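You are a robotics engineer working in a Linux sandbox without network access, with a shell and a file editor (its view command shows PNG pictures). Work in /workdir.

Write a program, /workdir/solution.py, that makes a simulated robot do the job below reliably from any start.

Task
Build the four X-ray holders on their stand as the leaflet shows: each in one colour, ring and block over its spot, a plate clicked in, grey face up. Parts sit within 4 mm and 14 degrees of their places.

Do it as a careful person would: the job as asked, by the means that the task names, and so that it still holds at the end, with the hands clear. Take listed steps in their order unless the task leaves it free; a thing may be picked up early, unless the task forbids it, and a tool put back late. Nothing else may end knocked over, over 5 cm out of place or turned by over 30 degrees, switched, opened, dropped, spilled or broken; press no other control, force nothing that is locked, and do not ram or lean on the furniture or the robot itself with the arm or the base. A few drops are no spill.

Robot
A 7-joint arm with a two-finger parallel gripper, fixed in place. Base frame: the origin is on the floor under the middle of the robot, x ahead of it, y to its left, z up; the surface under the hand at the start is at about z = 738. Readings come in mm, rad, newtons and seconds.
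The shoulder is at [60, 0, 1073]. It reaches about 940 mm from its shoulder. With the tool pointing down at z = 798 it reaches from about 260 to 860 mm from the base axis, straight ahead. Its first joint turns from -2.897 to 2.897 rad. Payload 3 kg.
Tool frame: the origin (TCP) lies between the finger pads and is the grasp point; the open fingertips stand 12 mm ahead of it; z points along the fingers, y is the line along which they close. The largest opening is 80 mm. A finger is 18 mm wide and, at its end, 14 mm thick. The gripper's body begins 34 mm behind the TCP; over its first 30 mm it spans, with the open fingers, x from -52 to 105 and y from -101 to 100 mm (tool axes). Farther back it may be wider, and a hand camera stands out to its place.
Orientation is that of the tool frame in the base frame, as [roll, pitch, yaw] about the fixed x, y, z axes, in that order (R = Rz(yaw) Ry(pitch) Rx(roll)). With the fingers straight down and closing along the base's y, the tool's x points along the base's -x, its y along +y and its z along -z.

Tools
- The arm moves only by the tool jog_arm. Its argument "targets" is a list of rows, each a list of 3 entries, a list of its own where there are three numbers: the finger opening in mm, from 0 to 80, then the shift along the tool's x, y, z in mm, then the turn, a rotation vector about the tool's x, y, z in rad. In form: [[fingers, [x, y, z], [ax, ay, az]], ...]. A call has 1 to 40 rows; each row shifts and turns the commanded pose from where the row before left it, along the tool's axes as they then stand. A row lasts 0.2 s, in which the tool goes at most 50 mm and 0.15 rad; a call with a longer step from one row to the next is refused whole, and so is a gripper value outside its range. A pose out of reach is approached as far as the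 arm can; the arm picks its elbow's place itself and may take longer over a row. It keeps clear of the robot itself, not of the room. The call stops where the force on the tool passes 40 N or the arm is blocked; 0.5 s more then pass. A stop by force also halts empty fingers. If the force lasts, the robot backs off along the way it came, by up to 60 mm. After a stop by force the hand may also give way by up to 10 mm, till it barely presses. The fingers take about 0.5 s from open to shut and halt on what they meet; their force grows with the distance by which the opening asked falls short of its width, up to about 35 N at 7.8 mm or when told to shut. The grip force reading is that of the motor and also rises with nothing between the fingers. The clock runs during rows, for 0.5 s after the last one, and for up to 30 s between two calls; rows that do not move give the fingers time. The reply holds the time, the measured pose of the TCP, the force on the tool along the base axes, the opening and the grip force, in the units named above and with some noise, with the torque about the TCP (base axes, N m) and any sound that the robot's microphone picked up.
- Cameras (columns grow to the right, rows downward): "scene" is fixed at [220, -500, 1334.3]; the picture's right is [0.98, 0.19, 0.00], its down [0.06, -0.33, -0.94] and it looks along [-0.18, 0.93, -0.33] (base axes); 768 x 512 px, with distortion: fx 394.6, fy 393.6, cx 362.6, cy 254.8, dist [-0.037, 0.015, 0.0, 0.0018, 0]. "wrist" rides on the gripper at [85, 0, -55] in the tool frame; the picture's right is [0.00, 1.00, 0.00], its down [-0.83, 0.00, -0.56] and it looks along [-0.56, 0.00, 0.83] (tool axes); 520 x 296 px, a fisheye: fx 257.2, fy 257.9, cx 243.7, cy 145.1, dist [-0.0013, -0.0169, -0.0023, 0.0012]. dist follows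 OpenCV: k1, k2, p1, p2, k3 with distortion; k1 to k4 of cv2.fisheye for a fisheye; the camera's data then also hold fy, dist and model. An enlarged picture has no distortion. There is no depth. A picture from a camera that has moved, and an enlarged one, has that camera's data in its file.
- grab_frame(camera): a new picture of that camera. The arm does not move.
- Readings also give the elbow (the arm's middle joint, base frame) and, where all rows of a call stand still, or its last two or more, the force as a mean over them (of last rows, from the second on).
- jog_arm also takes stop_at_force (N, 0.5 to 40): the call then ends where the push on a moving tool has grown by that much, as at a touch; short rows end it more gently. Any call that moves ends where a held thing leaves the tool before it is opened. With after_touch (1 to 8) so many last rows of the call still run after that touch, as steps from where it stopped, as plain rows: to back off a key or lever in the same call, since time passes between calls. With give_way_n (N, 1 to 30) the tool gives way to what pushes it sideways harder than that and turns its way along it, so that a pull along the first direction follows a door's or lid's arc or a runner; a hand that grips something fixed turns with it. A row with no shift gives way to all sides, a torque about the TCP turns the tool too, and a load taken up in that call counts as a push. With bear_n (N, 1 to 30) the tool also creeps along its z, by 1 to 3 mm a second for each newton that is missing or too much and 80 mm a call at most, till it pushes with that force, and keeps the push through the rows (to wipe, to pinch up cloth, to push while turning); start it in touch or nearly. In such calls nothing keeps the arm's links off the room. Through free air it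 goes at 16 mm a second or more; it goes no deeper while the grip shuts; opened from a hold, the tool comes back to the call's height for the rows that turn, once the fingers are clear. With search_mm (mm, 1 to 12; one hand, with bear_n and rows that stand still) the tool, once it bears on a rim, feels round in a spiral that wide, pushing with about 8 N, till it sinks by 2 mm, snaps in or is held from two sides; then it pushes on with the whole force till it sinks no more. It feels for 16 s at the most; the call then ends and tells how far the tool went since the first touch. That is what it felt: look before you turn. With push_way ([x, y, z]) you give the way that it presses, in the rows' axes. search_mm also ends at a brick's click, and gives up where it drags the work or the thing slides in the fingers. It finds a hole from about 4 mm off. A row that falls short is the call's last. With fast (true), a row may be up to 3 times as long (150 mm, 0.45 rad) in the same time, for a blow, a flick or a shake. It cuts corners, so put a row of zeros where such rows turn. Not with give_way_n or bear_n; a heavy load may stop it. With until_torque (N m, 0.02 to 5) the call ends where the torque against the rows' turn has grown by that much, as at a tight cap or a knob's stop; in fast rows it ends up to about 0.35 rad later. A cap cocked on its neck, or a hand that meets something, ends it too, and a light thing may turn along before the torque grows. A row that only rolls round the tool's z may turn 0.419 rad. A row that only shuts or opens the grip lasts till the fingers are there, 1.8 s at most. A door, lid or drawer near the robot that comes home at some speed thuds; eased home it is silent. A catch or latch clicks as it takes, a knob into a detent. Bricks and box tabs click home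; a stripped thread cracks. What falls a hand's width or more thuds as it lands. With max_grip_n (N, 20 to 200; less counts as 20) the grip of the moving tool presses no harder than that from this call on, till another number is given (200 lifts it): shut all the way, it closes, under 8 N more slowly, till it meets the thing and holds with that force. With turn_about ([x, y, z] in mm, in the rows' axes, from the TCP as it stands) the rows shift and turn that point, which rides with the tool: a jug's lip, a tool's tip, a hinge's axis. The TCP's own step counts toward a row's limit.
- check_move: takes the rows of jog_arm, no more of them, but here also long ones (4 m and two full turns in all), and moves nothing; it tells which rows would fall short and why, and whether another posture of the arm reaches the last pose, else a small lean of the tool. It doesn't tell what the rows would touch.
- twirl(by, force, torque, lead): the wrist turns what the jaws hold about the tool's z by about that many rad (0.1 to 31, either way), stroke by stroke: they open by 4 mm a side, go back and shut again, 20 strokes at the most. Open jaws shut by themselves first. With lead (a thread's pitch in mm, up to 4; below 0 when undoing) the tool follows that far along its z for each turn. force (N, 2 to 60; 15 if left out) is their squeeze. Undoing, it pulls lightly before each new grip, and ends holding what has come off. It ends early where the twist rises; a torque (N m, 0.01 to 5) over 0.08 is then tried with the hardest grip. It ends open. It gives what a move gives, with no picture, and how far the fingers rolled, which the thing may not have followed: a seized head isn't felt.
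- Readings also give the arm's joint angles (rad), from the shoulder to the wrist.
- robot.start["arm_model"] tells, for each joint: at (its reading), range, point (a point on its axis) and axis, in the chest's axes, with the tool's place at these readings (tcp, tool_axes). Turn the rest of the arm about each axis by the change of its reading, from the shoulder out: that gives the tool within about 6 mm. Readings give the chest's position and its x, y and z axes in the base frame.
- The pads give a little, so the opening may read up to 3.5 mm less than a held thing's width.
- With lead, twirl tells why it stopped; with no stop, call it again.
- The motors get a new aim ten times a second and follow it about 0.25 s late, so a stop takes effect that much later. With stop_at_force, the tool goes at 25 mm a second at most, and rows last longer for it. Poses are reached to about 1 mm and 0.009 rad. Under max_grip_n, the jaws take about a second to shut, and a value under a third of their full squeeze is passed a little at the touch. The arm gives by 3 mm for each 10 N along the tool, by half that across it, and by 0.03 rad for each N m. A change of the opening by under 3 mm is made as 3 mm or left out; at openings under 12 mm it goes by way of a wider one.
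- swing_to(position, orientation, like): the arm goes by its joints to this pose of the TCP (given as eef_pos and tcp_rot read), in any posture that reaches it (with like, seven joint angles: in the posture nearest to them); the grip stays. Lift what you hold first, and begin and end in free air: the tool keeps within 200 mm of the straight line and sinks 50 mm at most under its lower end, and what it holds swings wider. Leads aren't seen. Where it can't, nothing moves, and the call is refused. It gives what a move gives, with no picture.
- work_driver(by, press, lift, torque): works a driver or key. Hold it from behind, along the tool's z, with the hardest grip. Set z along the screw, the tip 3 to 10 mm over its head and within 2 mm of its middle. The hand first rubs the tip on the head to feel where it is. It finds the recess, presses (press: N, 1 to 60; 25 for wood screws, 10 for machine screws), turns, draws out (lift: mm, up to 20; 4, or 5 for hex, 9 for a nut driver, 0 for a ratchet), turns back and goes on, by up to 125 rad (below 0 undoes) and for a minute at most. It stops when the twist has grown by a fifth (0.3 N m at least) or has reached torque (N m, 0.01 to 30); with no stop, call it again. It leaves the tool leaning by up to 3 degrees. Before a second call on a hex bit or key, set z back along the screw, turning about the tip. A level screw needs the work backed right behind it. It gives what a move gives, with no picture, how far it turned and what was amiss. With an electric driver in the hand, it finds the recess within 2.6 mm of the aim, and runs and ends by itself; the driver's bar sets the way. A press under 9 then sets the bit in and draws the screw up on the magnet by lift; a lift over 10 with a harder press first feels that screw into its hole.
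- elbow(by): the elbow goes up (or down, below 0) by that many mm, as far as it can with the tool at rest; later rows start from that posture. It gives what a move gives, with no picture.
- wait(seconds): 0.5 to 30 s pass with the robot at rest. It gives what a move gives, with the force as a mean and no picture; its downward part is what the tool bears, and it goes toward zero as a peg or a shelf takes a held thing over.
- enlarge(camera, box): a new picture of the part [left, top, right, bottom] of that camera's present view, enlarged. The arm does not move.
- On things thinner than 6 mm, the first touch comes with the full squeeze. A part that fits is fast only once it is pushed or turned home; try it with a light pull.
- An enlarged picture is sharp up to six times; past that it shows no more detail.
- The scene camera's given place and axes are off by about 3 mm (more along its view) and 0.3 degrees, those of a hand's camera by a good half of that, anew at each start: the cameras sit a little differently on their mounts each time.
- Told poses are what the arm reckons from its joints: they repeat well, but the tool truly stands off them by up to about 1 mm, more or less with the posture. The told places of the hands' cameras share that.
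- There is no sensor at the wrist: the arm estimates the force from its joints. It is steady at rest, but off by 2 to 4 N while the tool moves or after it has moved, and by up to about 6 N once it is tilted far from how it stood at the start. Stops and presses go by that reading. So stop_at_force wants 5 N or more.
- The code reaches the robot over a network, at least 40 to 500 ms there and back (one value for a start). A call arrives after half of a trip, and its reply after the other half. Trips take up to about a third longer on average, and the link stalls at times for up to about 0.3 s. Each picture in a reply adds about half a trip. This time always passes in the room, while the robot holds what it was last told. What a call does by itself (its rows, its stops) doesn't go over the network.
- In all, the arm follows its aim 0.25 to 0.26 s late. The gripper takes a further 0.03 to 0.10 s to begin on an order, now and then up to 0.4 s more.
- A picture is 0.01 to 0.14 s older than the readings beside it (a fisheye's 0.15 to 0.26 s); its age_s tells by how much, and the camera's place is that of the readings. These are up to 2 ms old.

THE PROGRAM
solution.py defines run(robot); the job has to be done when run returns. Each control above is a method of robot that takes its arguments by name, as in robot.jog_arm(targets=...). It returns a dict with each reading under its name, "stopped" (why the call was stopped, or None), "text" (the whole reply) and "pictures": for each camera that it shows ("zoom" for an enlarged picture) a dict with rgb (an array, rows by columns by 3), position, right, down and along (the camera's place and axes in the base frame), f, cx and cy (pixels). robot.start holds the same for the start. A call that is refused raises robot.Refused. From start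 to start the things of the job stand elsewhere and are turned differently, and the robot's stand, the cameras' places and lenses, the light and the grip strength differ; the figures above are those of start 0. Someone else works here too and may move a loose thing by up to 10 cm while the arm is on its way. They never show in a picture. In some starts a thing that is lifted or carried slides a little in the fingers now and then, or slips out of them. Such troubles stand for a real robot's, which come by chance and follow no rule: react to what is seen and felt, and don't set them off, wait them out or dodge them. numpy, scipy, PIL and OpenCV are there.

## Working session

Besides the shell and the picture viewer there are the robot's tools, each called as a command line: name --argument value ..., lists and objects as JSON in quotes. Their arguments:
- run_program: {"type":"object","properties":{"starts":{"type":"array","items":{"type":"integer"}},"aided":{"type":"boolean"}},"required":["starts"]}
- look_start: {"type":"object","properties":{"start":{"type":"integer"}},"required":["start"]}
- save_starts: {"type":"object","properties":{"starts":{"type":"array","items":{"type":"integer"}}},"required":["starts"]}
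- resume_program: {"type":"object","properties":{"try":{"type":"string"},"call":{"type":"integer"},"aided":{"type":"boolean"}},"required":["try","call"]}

Start 0 reads:
clock: 0.0
eef_pos: [190.1, 515.6, 1042.8]
tcp_rot: [3.14, 0.0, 3.142]
force: [0.0, 0.0, 0.0]
moment: [0.0, 0.0, 0.0]
width: 80.0
finger_force: 0.0
joint angles: [1.319, -0.017, 0.003, 2.168, 0.0, 0.991, 1.323]
elbow: [78.9, 74.1, 1390.0]
chest position: [0.1, 0.2, 1073.1]
chest axes: [[1.0, 0.0, 0.0], [0.0, 1.0, 0.0], [0.0, 0.0, 1.0]]
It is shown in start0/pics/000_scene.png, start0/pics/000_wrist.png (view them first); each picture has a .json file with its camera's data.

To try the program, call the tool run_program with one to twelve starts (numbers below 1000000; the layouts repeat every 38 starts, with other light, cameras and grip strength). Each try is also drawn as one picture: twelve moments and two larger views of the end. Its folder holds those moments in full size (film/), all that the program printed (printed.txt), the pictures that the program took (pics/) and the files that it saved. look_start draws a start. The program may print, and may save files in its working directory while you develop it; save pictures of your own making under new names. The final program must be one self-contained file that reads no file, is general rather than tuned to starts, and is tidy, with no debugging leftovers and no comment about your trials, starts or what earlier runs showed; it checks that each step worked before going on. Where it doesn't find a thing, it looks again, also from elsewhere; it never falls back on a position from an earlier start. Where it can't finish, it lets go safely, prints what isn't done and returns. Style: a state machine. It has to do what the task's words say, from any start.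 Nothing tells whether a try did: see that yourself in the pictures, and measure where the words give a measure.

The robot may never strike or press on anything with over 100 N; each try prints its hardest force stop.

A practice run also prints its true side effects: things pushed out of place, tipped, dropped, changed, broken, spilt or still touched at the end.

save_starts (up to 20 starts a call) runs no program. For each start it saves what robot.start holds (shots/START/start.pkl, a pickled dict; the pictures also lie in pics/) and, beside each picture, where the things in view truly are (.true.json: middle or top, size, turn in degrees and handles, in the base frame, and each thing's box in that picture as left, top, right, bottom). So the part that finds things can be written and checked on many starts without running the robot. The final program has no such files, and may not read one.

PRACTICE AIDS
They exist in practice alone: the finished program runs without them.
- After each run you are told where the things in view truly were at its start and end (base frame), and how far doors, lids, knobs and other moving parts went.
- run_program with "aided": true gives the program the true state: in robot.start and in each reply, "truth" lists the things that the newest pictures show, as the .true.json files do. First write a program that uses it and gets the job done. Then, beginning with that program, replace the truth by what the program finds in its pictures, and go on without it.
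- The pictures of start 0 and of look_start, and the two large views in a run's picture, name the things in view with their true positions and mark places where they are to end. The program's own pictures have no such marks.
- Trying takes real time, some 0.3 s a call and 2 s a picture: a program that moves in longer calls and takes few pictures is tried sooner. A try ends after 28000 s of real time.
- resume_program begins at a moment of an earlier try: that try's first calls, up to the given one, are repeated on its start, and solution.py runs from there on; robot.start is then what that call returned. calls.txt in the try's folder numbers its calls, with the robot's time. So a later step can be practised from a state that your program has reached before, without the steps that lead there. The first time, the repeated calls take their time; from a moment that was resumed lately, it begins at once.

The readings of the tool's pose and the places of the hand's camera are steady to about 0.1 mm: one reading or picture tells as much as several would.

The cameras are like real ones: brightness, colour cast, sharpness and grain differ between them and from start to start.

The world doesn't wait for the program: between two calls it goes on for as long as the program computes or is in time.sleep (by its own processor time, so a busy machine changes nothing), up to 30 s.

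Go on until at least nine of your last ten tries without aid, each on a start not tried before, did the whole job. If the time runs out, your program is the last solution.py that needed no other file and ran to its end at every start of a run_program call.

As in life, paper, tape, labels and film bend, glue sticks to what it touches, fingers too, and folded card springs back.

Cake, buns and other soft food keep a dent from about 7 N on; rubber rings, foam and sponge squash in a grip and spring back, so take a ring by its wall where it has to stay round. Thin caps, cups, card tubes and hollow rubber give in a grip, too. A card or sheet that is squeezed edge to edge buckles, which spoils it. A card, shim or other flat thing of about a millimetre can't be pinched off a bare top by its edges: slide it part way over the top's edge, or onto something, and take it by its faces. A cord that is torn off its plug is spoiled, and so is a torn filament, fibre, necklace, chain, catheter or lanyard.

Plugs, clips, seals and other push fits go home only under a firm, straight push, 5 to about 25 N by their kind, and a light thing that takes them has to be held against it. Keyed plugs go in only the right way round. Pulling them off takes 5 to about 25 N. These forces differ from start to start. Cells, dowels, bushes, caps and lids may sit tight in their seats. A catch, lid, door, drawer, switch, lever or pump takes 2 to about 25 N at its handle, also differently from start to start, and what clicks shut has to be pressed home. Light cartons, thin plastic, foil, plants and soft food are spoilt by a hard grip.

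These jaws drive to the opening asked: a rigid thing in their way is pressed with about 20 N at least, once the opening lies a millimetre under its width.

```bash
cd /workdir; ls -laR . | head -50; cat start0/pics/*.json; nproc; free -g; python3 -c "import cv2, scipy, numpy; print(cv2.__version__, scipy.__version__, numpy.__version__)"
```

```text
.:
total 16
drwxr-xr-x  4 agent agent 4096 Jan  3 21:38 .
drwxr-xr-x 22 root  root  4096 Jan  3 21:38 ..
drwxr-xr-x  2 agent agent 4096 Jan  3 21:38 pics
drwxr-xr-x  3 agent agent 4096 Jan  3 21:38 start0

./pics:
total 8
drwxr-xr-x 2 agent agent 4096 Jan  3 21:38 .
drwxr-xr-x 4 agent agent 4096 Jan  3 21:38 ..

./start0:
total 12
drwxr-xr-x 3 agent agent 4096 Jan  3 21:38 .
drwxr-xr-x 4 agent agent 4096 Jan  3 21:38 ..
drwxr-xr-x 2 agent agent 4096 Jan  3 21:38 pics

./start0/pics:
total 864
drwxr-xr-x 2 agent agent   4096 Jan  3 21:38 .
drwxr-xr-x 3 agent agent   4096 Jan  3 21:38 ..
-rw-r--r-- 1 agent agent    269 Jan  1  1970 000_scene.json
-rw-r--r-- 1 agent agent 628688 Jan  1  1970 000_scene.png
-rw-r--r-- 1 agent agent    271 Jan  1  1970 000_wrist.json
-rw-r--r-- 1 agent agent 236799 Jan  1  1970 000_wrist.png
{"position": [220.0, -500.0, 1334.3], "right": [0.9809, 0.1946, 0.0], "down": [0.0645, -0.3252, -0.9435], "along": [-0.1836, 0.9254, -0.3315], "f": 394.6, "cx": 362.6, "cy": 254.8, "fy": 393.6, "dist": [-0.037, 0.015, 0.0, 0.0018, 0], "model": "radial", "age_s": 0.111}{"position": [105.9, 515.4, 1097.7], "right": [0.0002, 1.0, 0.0017], "down": [0.8264, -0.0012, 0.5631], "along": [0.5631, 0.0013, -0.8264], "f": 257.2, "cx": 243.7, "cy": 145.1, "fy": 257.9, "dist": [-0.0013, -0.0169, -0.0023, 0.0012], "model": "fisheye", "age_s": 0.179}2
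               total        used        free      shared  buff/cache   available
Mem:               3           0           3           0           0           3
Swap:              0           0           0
4.12.0 1.16.1 2.3.5
```

View /workdir/start0/pics/000_scene.png

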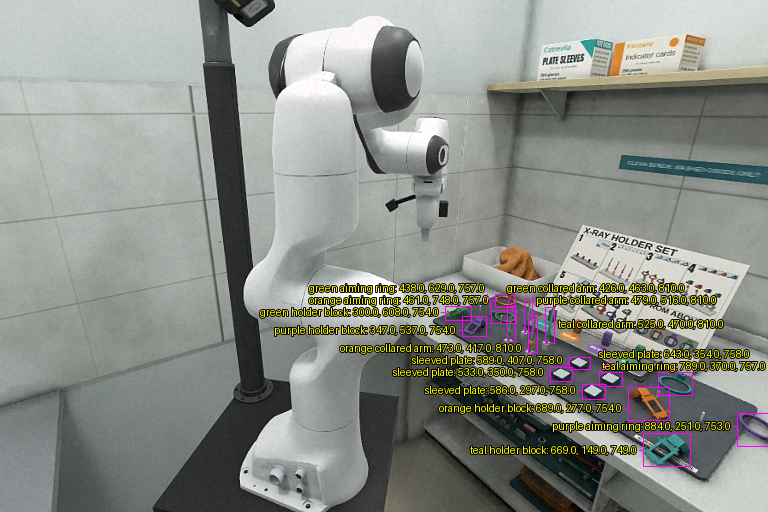

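View /workdir/start0/pics/000_wrist.png

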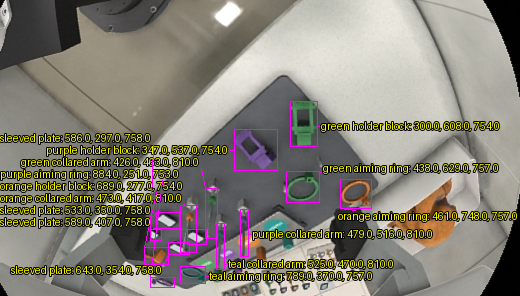

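save_starts --starts '[0,1,2,3,4,5,6,7,8,9,10,11,12,13,14,15,16,17,18,19]'

```text
shots/0: start.pkl, pics/000_scene.true.json, pics/000_wrist.true.json
shots/1: start.pkl, pics/000_scene.true.json, pics/000_wrist.true.json
shots/2: start.pkl, pics/000_scene.true.json, pics/000_wrist.true.json
shots/3: start.pkl, pics/000_scene.true.json, pics/000_wrist.true.json
shots/4: start.pkl, pics/000_scene.true.json, pics/000_wrist.true.json
shots/5: start.pkl, pics/000_scene.true.json, pics/000_wrist.true.json
shots/6: start.pkl, pics/000_scene.true.json, pics/000_wrist.true.json
shots/7: start.pkl, pics/000_scene.true.json, pics/000_wrist.true.json
shots/8: start.pkl, pics/000_scene.true.json, pics/000_wrist.true.json
shots/9: start.pkl, pics/000_scene.true.json, pics/000_wrist.true.json
shots/10: start.pkl, pics/000_scene.true.json, pics/000_wrist.true.json
shots/11: start.pkl, pics/000_scene.true.json, pics/000_wrist.true.json
shots/12: start.pkl, pics/000_scene.true.json, pics/000_wrist.true.json
shots/13: start.pkl, pics/000_scene.true.json, pics/000_wrist.true.json
shots/14: start.pkl, pics/000_scene.true.json, pics/000_wrist.true.json
shots/15: start.pkl, pics/000_scene.true.json, pics/000_wrist.true.json
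shots/16: start.pkl, pics/000_scene.true.json, pics/000_wrist.true.json
shots/17: start.pkl, pics/000_scene.true.json, pics/000_wrist.true.json
shots/18: start.pkl, pics/000_scene.true.json, pics/000_wrist.true.json
shots/19: start.pkl, pics/000_scene.true.json, pics/000_wrist.true.json
```

```bash
cd /workdir; ls -R shots | head -30; cat shots/0/pics/*.true.json; python3 -c "
import pickle
d=pickle.load(open('shots/0/start.pkl','rb'))
for k,v in d.items():
    if k!='pictures': print(k,v)
    else:
        for c,p in v.items(): print(c,{a:(b if a!='rgb' else b.shape) for a,b in p.items()})
"
```

```text
shots:
0
1
10
11
12
13
14
15
16
17
18
19
2
3
4
5
6
7
8
9

shots/0:
pics
start.pkl

shots/0/pics:
000_scene.json
000_scene.png
000_scene.true.json
{"time_s": 0.0, "things": [{"name": "teal collared arm", "centre": [525.0, 470.0, 810.0], "size": [13.0, 13.0, 125.0], "yaw": -45.0, "tilt": 0, "foot_top_z": [748.0, 873.0], "box": [545, 307, 554, 343]}, {"name": "teal aiming ring", "centre": [789.0, 370.0, 757.0], "size": [62.0, 73.0, 18.0], "yaw": -45.0, "tilt": 0, "foot_top_z": [748.0, 766.0], "box": [658, 372, 692, 395]}, {"name": "teal holder block", "centre": [669.0, 149.0, 749.0], "size": [39.0, 66.0, 38.0], "yaw": -69.0, "tilt": 38, "foot_top_z": [714.0, 785.0], "box": [643, 433, 690, 466]}, {"name": "orange collared arm", "centre": [473.0, 417.0, 810.0], "size": [13.0, 13.0, 125.0], "yaw": -45.0, "tilt": 0, "foot_top_z": [748.0, 873.0], "box": [528, 315, 537, 352]}, {"name": "orange aiming ring", "centre": [461.0, 748.0, 757.0], "size": [62.0, 73.0, 18.0], "yaw": -38.0, "tilt": 0, "foot_top_z": [748.0, 766.0], "box": [495, 294, 515, 307]}, {"name": "orange holder block", "centre": [689.0, 277.0, 754.0], "size": [39.0, 66.0, 38.0], "yaw": 27.0, "tilt": 29, "foot_top_z":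 [721.0, 786.0], "box": [628, 387, 669, 420]}, {"name": "purple collared arm", "centre": [479.0, 516.0, 810.0], "size": [13.0, 13.0, 125.0], "yaw": -45.0, "tilt": 0, "foot_top_z": [748.0, 873.0], "box": [524, 298, 532, 332]}, {"name": "purple aiming ring", "centre": [884.0, 251.0, 753.0], "size": [62.0, 73.0, 18.0], "yaw": -177.0, "tilt": 12, "foot_top_z": [734.0, 771.0], "box": [737, 413, 772, 446]}, {"name": "purple holder block", "centre": [347.0, 537.0, 754.0], "size": [39.0, 66.0, 38.0], "yaw": -41.0, "tilt": 29, "foot_top_z": [721.0, 786.0], "box": [462, 316, 486, 336]}, {"name": "green collared arm", "centre": [426.0, 463.0, 810.0], "size": [13.0, 13.0, 125.0], "yaw": -45.0, "tilt": 0, "foot_top_z": [748.0, 873.0], "box": [507, 306, 515, 341]}, {"name": "green aiming ring", "centre": [438.0, 629.0, 757.0], "size": [62.0, 73.0, 18.0], "yaw": 81.0, "tilt": 0, "foot_top_z": [748.0, 766.0], "box": [491, 310, 516, 323]}, {"name": "green holder block", "centre": [300.0, 608.0, 754.0], "size": [39.0, 66.0, 38.0], "yaw": -87.0, "tilt": 29, "foot_top_z": [721.0, 786.0], "box": [445, 306, 471, 320]}, {"name": "sleeved plate", "centre": [589.0, 407.0, 758.0], "size": [33.0, 43.0, 3.0], "yaw": -45.0, "tilt": 0, "foot_top_z": [757.0, 760.0], "box": [569, 357, 590, 369]}, {"name": "sleeved plate", "centre": [533.0, 350.0, 758.0], "size": [33.0, 43.0, 3.0], "yaw": -45.0, "tilt": 0, "foot_top_z": [757.0, 760.0], "box": [550, 367, 572, 381]}, {"name": "sleeved plate", "centre": [643.0, 354.0, 758.0], "size": [33.0, 43.0, 3.0], "yaw": -45.0, "tilt": 0, "foot_top_z": [757.0, 760.0], "box": [599, 372, 622, 386]}, {"name": "sleeved plate", "centre": [586.0, 297.0, 758.0], "size": [33.0, 43.0, 3.0], "yaw": -45.0, "tilt": 0, "foot_top_z": [757.0, 760.0], "box": [582, 384, 605, 399]}]}{"time_s":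 0.0, "things": [{"name": "teal collared arm", "centre": [525.0, 470.0, 810.0], "size": [13.0, 13.0, 125.0], "yaw": -45.0, "tilt": 0, "foot_top_z": [748.0, 873.0], "box": [216, 223, 224, 269]}, {"name": "teal aiming ring", "centre": [789.0, 370.0, 757.0], "size": [62.0, 73.0, 18.0], "yaw": -45.0, "tilt": 0, "foot_top_z": [748.0, 766.0], "box": [180, 266, 205, 283]}, {"name": "teal holder block", "centre": [669.0, 149.0, 749.0], "size": [39.0, 66.0, 38.0], "yaw": -69.0, "tilt": 38, "foot_top_z": [714.0, 785.0]}, {"name": "orange collared arm", "centre": [473.0, 417.0, 810.0], "size": [13.0, 13.0, 125.0], "yaw": -45.0, "tilt": 0, "foot_top_z": [748.0, 873.0], "box": [180, 205, 196, 252]}, {"name": "orange aiming ring", "centre": [461.0, 748.0, 757.0], "size": [62.0, 73.0, 18.0], "yaw": -38.0, "tilt": 0, "foot_top_z": [748.0, 766.0], "box": [340, 179, 371, 208]}, {"name": "orange holder block", "centre": [689.0, 277.0, 754.0], "size": [39.0, 66.0, 38.0], "yaw": 27.0, "tilt": 29, "foot_top_z": [721.0, 786.0], "box": [144, 247, 168, 264]}, {"name": "purple collared arm", "centre": [479.0, 516.0, 810.0], "size": [13.0, 13.0, 125.0], "yaw": -45.0, "tilt": 0, "foot_top_z": [748.0, 873.0], "box": [240, 209, 248, 256]}, {"name": "purple aiming ring", "centre": [884.0, 251.0, 753.0], "size": [62.0, 73.0, 18.0], "yaw": -177.0, "tilt": 12, "foot_top_z": [734.0, 771.0], "box": [150, 277, 174, 287]}, {"name": "purple holder block", "centre": [347.0, 537.0, 754.0], "size": [39.0, 66.0, 38.0], "yaw": -41.0, "tilt": 29, "foot_top_z": [721.0, 786.0], "box": [234, 129, 277, 170]}, {"name": "green collared arm", "centre": [426.0, 463.0, 810.0], "size": [13.0, 13.0, 125.0], "yaw": -45.0, "tilt": 0, "foot_top_z": [748.0, 873.0], "box": [205, 188, 217, 238]}, {"name": "green aiming ring", "centre":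 [438.0, 629.0, 757.0], "size": [62.0, 73.0, 18.0], "yaw": 81.0, "tilt": 0, "foot_top_z": [748.0, 766.0], "box": [286, 171, 319, 202]}, {"name": "green holder block", "centre": [300.0, 608.0, 754.0], "size": [39.0, 66.0, 38.0], "yaw": -87.0, "tilt": 29, "foot_top_z": [721.0, 786.0], "box": [290, 101, 317, 146]}, {"name": "sleeved plate", "centre": [589.0, 407.0, 758.0], "size": [33.0, 43.0, 3.0], "yaw": -45.0, "tilt": 0, "foot_top_z": [757.0, 760.0], "box": [187, 229, 206, 244]}, {"name": "sleeved plate", "centre": [533.0, 350.0, 758.0], "size": [33.0, 43.0, 3.0], "yaw": -45.0, "tilt": 0, "foot_top_z": [757.0, 760.0], "box": [156, 212, 179, 228]}, {"name": "sleeved plate", "centre": [643.0, 354.0, 758.0], "size": [33.0, 43.0, 3.0], "yaw": -45.0, "tilt": 0, "foot_top_z": [757.0, 760.0], "box": [168, 242, 189, 254]}, {"name": "sleeved plate", "centre": [586.0, 297.0, 758.0], "size": [33.0, 43.0, 3.0], "yaw": -45.0, "tilt": 0, "foot_top_z": [757.0, 760.0], "box": [150, 229, 161, 240]}]}stopped None
text clock: 0.0
eef_pos: [190.1, 515.6, 1042.8]
tcp_rot: [3.14, 0.0, 3.142]
force: [0.0, 0.0, 0.0]
moment: [0.0, 0.0, 0.0]
width: 80.0
finger_force: 0.0
joint angles: [1.319, -0.017, 0.003, 2.168, 0.0, 0.991, 1.323]
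elbow: [78.9, 74.1, 1390.0]
chest position: [0.1, 0.2, 1073.1]
chest axes: [[1.0, 0.0, 0.0], [0.0, 1.0, 0.0], [0.0, 0.0, 1.0]]
clock 0.0
eef_pos [190.1, 515.6, 1042.8]
tcp_rot [3.14, 0.0, 3.142]
force [0.0, 0.0, 0.0]
moment [0.0, 0.0, 0.0]
width 80.0
finger_force 0.0
joint angles [1.319, -0.017, 0.003, 2.168, 0.0, 0.991, 1.323]
elbow [78.9, 74.1, 1390.0]
chest position [0.1, 0.2, 1073.1]
chest axes [[1.0, 0.0, 0.0], [0.0, 1.0, 0.0], [0.0, 0.0, 1.0]]
scene {'position': array([ 220. , -500. , 1334.3]), 'right': array([0.9809, 0.1946, 0.    ]), 'down': array([ 0.0645, -0.3252, -0.9435]), 'along': array([-0.1836,  0.9254, -0.3315]), 'f': 394.6, 'cx': 362.6, 'cy': 254.8, 'fy': 393.6, 'dist': array([-0.037 ,  0.015 ,  0.    ,  0.0018,  0.    ]), 'model': 'radial', 'age_s': 0.111, 'rgb': (512, 768, 3)}
wrist {'position': array([ 105.9,  515.4, 1097.7]), 'right': array([2.0e-04, 1.0e+00, 1.7e-03]), 'down': array([ 0.8264, -0.0012,  0.5631]), 'along': array([ 0.5631,  0.0013, -0.8264]), 'f': 257.2, 'cx': 243.7, 'cy': 145.1, 'fy': 257.9, 'dist': array([-0.0013, -0.0169, -0.0023,  0.0012]), 'model': 'fisheye', 'age_s': 0.179, 'rgb': (296, 520, 3)}
arm_model {'at': [1.31929, -0.01798, 0.00436, 2.167, 0.00052, 0.9917, 1.32296], 'range': [[-2.86234, 2.86234], [-1.72788, 1.72788], [-2.86234, 2.86234], [0.10472, 3.03687], [-2.86234, 2.86234], [-0.57596, 3.12414], [-3.64774, 2.07694]], 'point': [[60.0, 0.0, 0.0], [60.0, 0.0, 0.0], [58.6, -5.5, 315.9], [78.8, 74.5, 317.4], [168.5, 430.0, 176.7], [168.5, 430.0, 176.7], [190.0, 515.4, 69.8]], 'axis': [[0.0, 0.0, 1.0], [-0.9685, 0.2489, 0.0], [-0.0045, -0.0174, 0.9998], [-0.9696, 0.2447, -0.0001], [0.205, 0.812, -0.5465], [-0.9695, 0.245, 0.0004], [-0.0002, 0.001, -1.0]], 'slides': [False, False, False, False, False, False, False], 'tcp': [190.0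, 515.5, -30.2], 'tool_axes': [[-1.0, -0.0003, 0.0002], [-0.0003, 1.0, 0.001], [-0.0002, 0.001, -1.0]]}
```

```bash
cd /workdir; cat > solution.py <<'E'
def run(robot):
    for box in ([550,215,768,360],[560,220,670,300],[650,240,760,320],[550,260,660,340],[630,280,740,360],[490,280,620,370],[540,340,640,410],[615,365,715,470],[435,285,535,345]):
        r=robot.enlarge(camera="scene", box=box)
        print(r['text'], {k:(v if k!='rgb' else v.shape) for k,v in r['pictures']['zoom'].items()})
    for box in ([225,90,335,175],[275,160,380,220],[170,180,330,290]):
        r=robot.enlarge(camera="wrist", box=box)
        print(r['text'], {k:(v if k!='rgb' else v.shape) for k,v in r['pictures']['zoom'].items()})
E
```

```text
(no output)
```

run_program --starts '[0]' --aided true

```text
start 0: the program ran to its end; ended at 3 s after 12 calls; force stops 0; side effects: none; picture: runs/002_start0/film.png
truly, at the start (base frame, mm): teal collared arm middle [525.0, 470.0, 810.0], turned -45.0 degrees; teal aiming ring middle [789.0, 370.0, 757.0], turned -45.0 degrees; teal holder block middle [669.0, 149.0, 749.0], turned -69.0 degrees; orange collared arm middle [473.0, 417.0, 810.0], turned -45.0 degrees; orange aiming ring middle [461.0, 748.0, 757.0], turned -38.0 degrees; orange holder block middle [689.0, 277.0, 754.0], turned 27.0 degrees; purple collared arm middle [479.0, 516.0, 810.0], turned -45.0 degrees; purple aiming ring middle [884.0, 251.0, 753.0], turned -177.0 degrees; purple holder block middle [347.0, 537.0, 754.0], turned -41.0 degrees; green collared arm middle [426.0, 463.0, 810.0], turned -45.0 degrees; green aiming ring middle [438.0, 629.0, 757.0], turned 81.0 degrees; green holder block middle [300.0, 608.0, 754.0],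 turned -87.0 degrees; sleeved plate middle [589.0, 407.0, 758.0], turned -45.0 degrees; sleeved plate middle [533.0, 350.0, 758.0], turned -45.0 degrees; sleeved plate middle [643.0, 354.0, 758.0], turned -45.0 degrees; sleeved plate middle [586.0, 297.0, 758.0], turned -45.0 degrees
truly, at the end (base frame, mm): teal collared arm middle [525.0, 470.0, 810.0], turned -45.0 degrees; teal aiming ring middle [789.0, 370.0, 757.0], turned -45.0 degrees; teal holder block middle [669.0, 149.0, 749.0], turned -69.0 degrees; orange collared arm middle [473.0, 417.0, 810.0], turned -45.0 degrees; orange aiming ring middle [461.0, 748.0, 757.0], turned -38.0 degrees; orange holder block middle [689.0, 277.0, 754.0], turned 27.0 degrees; purple collared arm middle [479.0, 516.0, 810.0], turned -45.0 degrees; purple aiming ring middle [884.0, 251.0, 753.0], turned -177.0 degrees; purple holder block middle [347.0, 537.0, 754.0], turned -41.0 degrees; green collared arm middle [426.0, 463.0, 810.0], turned -45.0 degrees; green aiming ring middle [438.0, 629.0, 757.0], turned 81.0 degrees; green holder block middle [300.0, 608.0, 754.0], turned -87.0 degrees; sleeved plate middle [589.0, 407.0, 758.0], turned -45.0 degrees; sleeved plate middle [533.0, 350.0, 758.0], turned -45.0 degrees; sleeved plate middle [643.0, 354.0, 758.0], turned -45.0 degrees; sleeved plate middle [586.0, 297.0, 758.0], turned -45.0 degrees
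]), 'f': 2479.6, 'cx': -1154.8, 'cy': -32.8, 'age_s': 0.086, 'rgb': (512, 768, 3)}
6.25 times; it has an f, cx and cy of its own {'position': array([ 220. , -500. , 1334.3]), 'right': array([0.9809, 0.1946, 0.    ]), 'down': array([ 0.0645, -0.3252, -0.9435]), 'along': array([-0.1836,  0.9254, -0.3315]), 'f': 2466.5, 'cx': -1660.3, 'cy': -160.1, 'age_s': 0.085, 'rgb': (512, 768, 3)}
5.59 times; it has an f, cx and cy of its own {'position': array([ 220. , -500. , 1334.3]), 'right': array([0.9809, 0.1946, 0.    ]), 'down': array([ 0.0645, -0.3252, -0.9435]), 'along': array([-0.1836,  0.9254, -0.3315]), 'f': 2204.9, 'cx': -700.3, 'cy': -141.7, 'age_s': 0.105, 'rgb': (512, 768, 3)}
7.11 times; it has an f, cx and cy of its own {'position': array([ 220. , -500. , 1334.3]), 'right': array([0.9809, 0.1946, 0.    ]), 'down': array([ 0.0645, -0.3252, -0.9435]), 'along': array([-0.1836,  0.9254, -0.3315]), 'f': 2805.3, 'cx': -1250.2, 'cy': -611.4, 'age_s': 0.081, 'rgb': (512, 768, 3)}
4.73 times; it has an f, cx and cy of its own {'position': array([ 220. , -500. , 1334.3]), 'right': array([0.9809, 0.1946, 0.    ]), 'down': array([ 0.0645, -0.3252, -0.9435]), 'along': array([-0.1836,  0.9254, -0.3315]), 'f': 1867.2, 'cx': -1068.3, 'cy': -529.4, 'age_s': 0.09, 'rgb': (512, 768, 3)}
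7.61 times; it has an f, cx and cy of its own {'position': array([ 220. , -500. , 1334.3]), 'right': array([0.9809, 0.1946, 0.    ]), 'down': array([ 0.0645, -0.3252, -0.9435]), 'along': array([-0.1836,  0.9254, -0.3315]), 'f': 3003.0, 'cx': -551.5, 'cy': -205.7, 'age_s': 0.1, 'rgb': (512, 768, 3)}
4.48 times; it has an f, cx and cy of its own {'position': array([ 105.9,  515.5, 1097.7]), 'right': array([3.0e-04, 1.0e+00, 1.7e-03]), 'down': array([ 0.8264, -0.0012,  0.5631]), 'along': array([ 0.5631,  0.0013, -0.8264]), 'f': 1151.5, 'cx': 85.3, 'cy': 320.4, 'age_s': 0.187, 'rgb': (520, 520, 3)}
4.17 times; it has an f, cx and cy of its own {'position': array([ 105.9,  515.4, 1097.7]), 'right': array([2.0e-04, 1.0e+00, 1.7e-03]), 'down': array([ 0.8264, -0.0012,  0.5631]), 'along': array([ 0.5631,  0.0013, -0.8264]), 'f': 1071.9, 'cx': -131.7, 'cy': 50.1, 'age_s': 0.196, 'rgb': (520, 520, 3)}
2.78 times; it has an f, cx and cy of its own {'position': array([ 105.9,  515.5, 1097.8]), 'right': array([2.0e-04, 1.0e+00, 1.8e-03]), 'down': array([ 0.8264, -0.0012,  0.5631]), 'along': array([ 0.5631,  0.0013, -0.8264]), 'f': 713.9, 'cx': 237.6, 'cy': -25.2, 'age_s': 0.206, 'rgb': (520, 520, 3)}
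```

```bash
cd /workdir; ls -R runs/002_start0; cat runs/002_start0/calls.txt; head -c 1500 runs/002_start0/printed.txt
```

```text
runs/002_start0:
calls.txt
film
film.png
pics
printed.txt
solution.py

runs/002_start0/film:
00_0s.png
01_0s.png
02_0s.png
03_0s.png
04_0s.png
05_0s.png
06_3s.png
07_3s.png
08_3s.png
09_3s.png
10_3s.png
11_3s.png

runs/002_start0/pics:
000_scene.json
000_scene.png
000_wrist.json
000_wrist.png
001_zoom.json
001_zoom.png
002_zoom.json
002_zoom.png
003_zoom.json
003_zoom.png
004_zoom.json
004_zoom.png
005_zoom.json
005_zoom.png
006_zoom.json
006_zoom.png
007_zoom.json
007_zoom.png
008_zoom.json
008_zoom.png
009_zoom.json
009_zoom.png
010_zoom.json
010_zoom.png
011_zoom.json
011_zoom.png
012_zoom.json
012_zoom.png
1 0.1 s enlarge
2 0.3 s enlarge
3 0.5 s enlarge
4 0.7 s enlarge
5 0.9 s enlarge
6 1.1 s enlarge
7 1.3 s enlarge
8 1.6 s enlarge
9 1.8 s enlarge
10 2.0 s enlarge
11 2.2 s enlarge
12 2.4 s enlarge
3.43 times; it has an f, cx and cy of its own {'position': array([ 220. , -500. , 1334.3]), 'right': array([0.9809, 0.1946, 0.    ]), 'down': array([ 0.0645, -0.3252, -0.9435]), 'along': array([-0.1836,  0.9254, -0.3315]), 'f': 1352.6, 'cx': -645.9, 'cy': 141.4, 'age_s': 0.091, 'rgb': (512, 768, 3)}
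6.29 times; it has an f, cx and cy of its own {'position': array([ 220. , -500. , 1334.3]), 'right': array([0.9809, 0.1946, 0.    ]), 'down': array([ 0.0645, -0.3252, -0.9435]), 'along': array([-0.1836,  0.9254, -0.3315]), 'f': 2482.2, 'cx': -1220.3, 'cy': 222.6, 'age_s': 0.1, 'rgb': (512, 768, 3)}
6.26 times; it has an f, cx and cy of its own {'position': array([ 220. , -500. , 1334.3]), 'right': array([0.9809, 0.1946, 0.    ]), 'down': array([ 0.0645, -0.3252, -0.9435]), 'along': array([-0.1836,  0.9254, -0.3315]), 'f': 2471.7, 'cx': -1793.2, 'cy': 94.5, 'age_s': 0.11, 'rgb': (512, 768, 3)}
6.28 times; it has an f, cx and cy of its own {'position': array([ 220. , -500. , 1334.3]), 'right': array([0.9809, 0.1946, 0.    ]), 'down': array([ 0.0645, -0.3252, -0.9435]), 'along': array([-0.1836,  0.9254, -0.3315]), 'f': 2479.6, 'cx': -1154.8, 'cy': -32.8, 'age_s': 0.086, 'rgb': (512, 768, 3)}
6.25 times; it has an f, cx and cy of its own {'position': array([ 220. , -500. , 1334.3]), 'right': array([0.9809, 0.1946, 0.    ]), 'down': array([ 0.0645, -0.3252, -0.9435]), 'along': array([-0.1836,  0.9254, -0.3315]), 'f': 2466.5, 'cx': -1660.3, 'cy': -160.1, 'age_s': 0.085, 'rgb': (512, 768
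```

View /workdir/runs/002_start0/film.png

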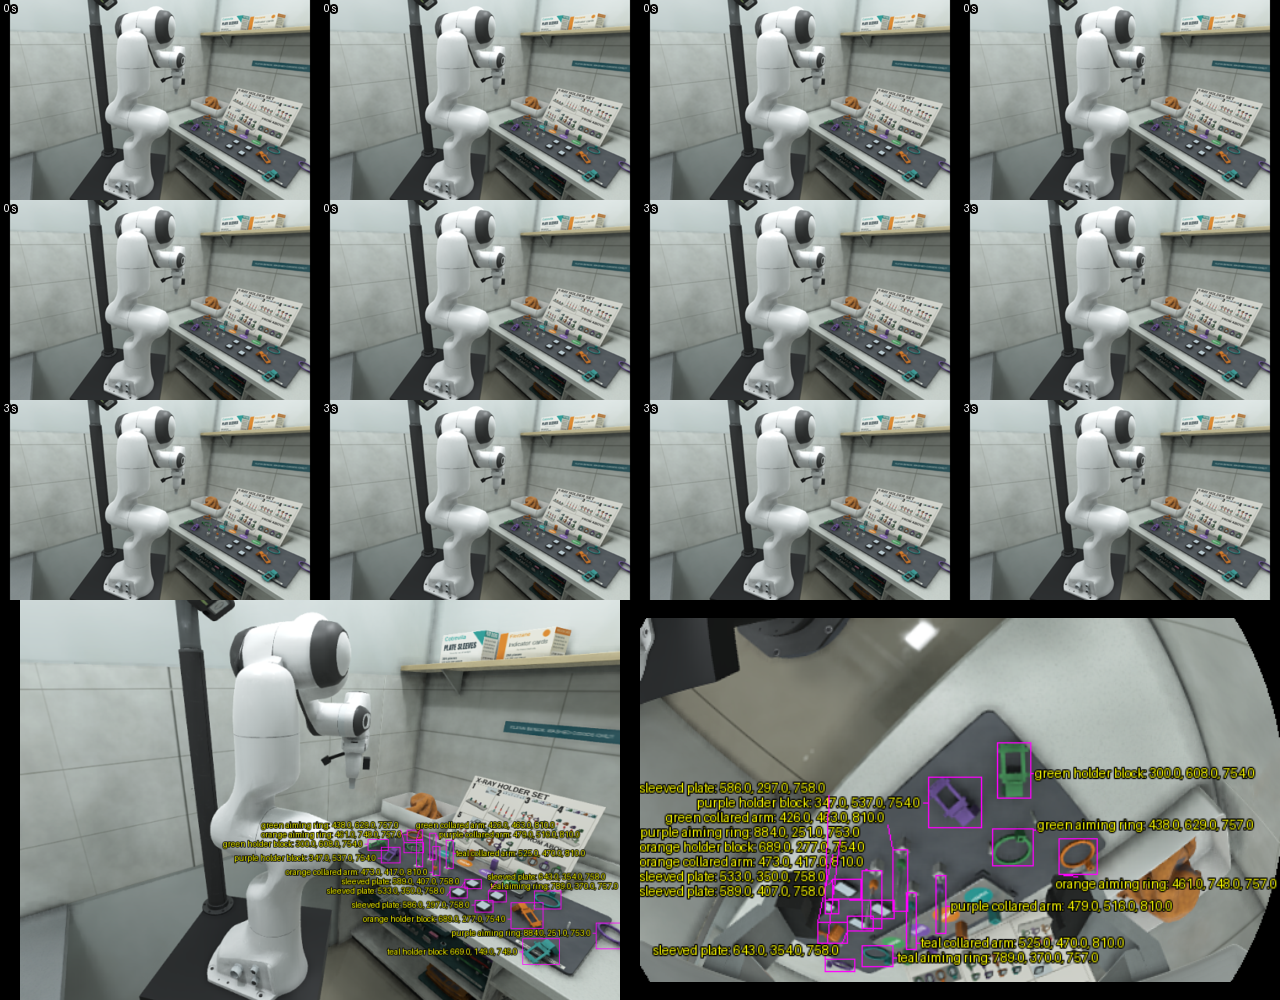

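View /workdir/runs/002_start0/pics/001_zoom.png

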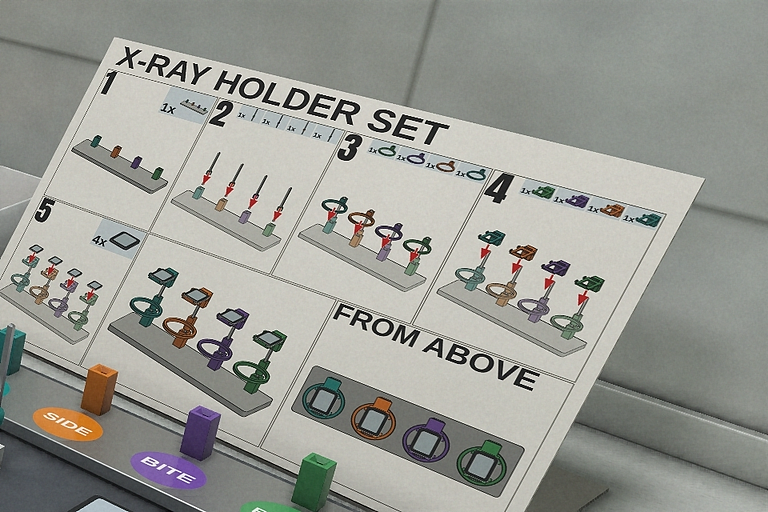

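```bash
cd /workdir; mkdir -p tmp; cat > mont.py <<'E'
import sys, cv2, numpy as np
def mont(files, out, cols=2, scale=1.0, label=True):
    ims=[cv2.imread(f) if isinstance(f,str) else f for f in files]
    ims=[cv2.resize(i,None,fx=scale,fy=scale,interpolation=cv2.INTER_CUBIC if scale>1 else cv2.INTER_AREA) for i in ims]
    h=max(i.shape[0] for i in ims); w=max(i.shape[1] for i in ims)
    rows=(len(ims)+cols-1)//cols
    M=np.zeros((rows*h,cols*w,3),np.uint8)
    for k,i in enumerate(ims):
        i=i.copy()
        if label and isinstance(files[k],str): cv2.putText(i,files[k].split('/')[-1][:-4],(3,12),0,0.45,(0,255,255),1)
        M[k//cols*h:k//cols*h+i.shape[0],k%cols*w:k%cols*w+i.shape[1]]=i
    cv2.imwrite(out,M)
if __name__=='__main__':
    mont(sys.argv[4:],sys.argv[1],int(sys.argv[2]),float(sys.argv[3]))
E
python3 mont.py tmp/a.png 2 1 runs/002_start0/pics/00[2-5]_zoom.png; python3 mont.py tmp/b.png 2 1 runs/002_start0/pics/00[6-9]_zoom.png; python3 mont.py tmp/c.png 3 1 runs/002_start0/pics/01[0-2]_zoom.png
```

```text
(no output)
```

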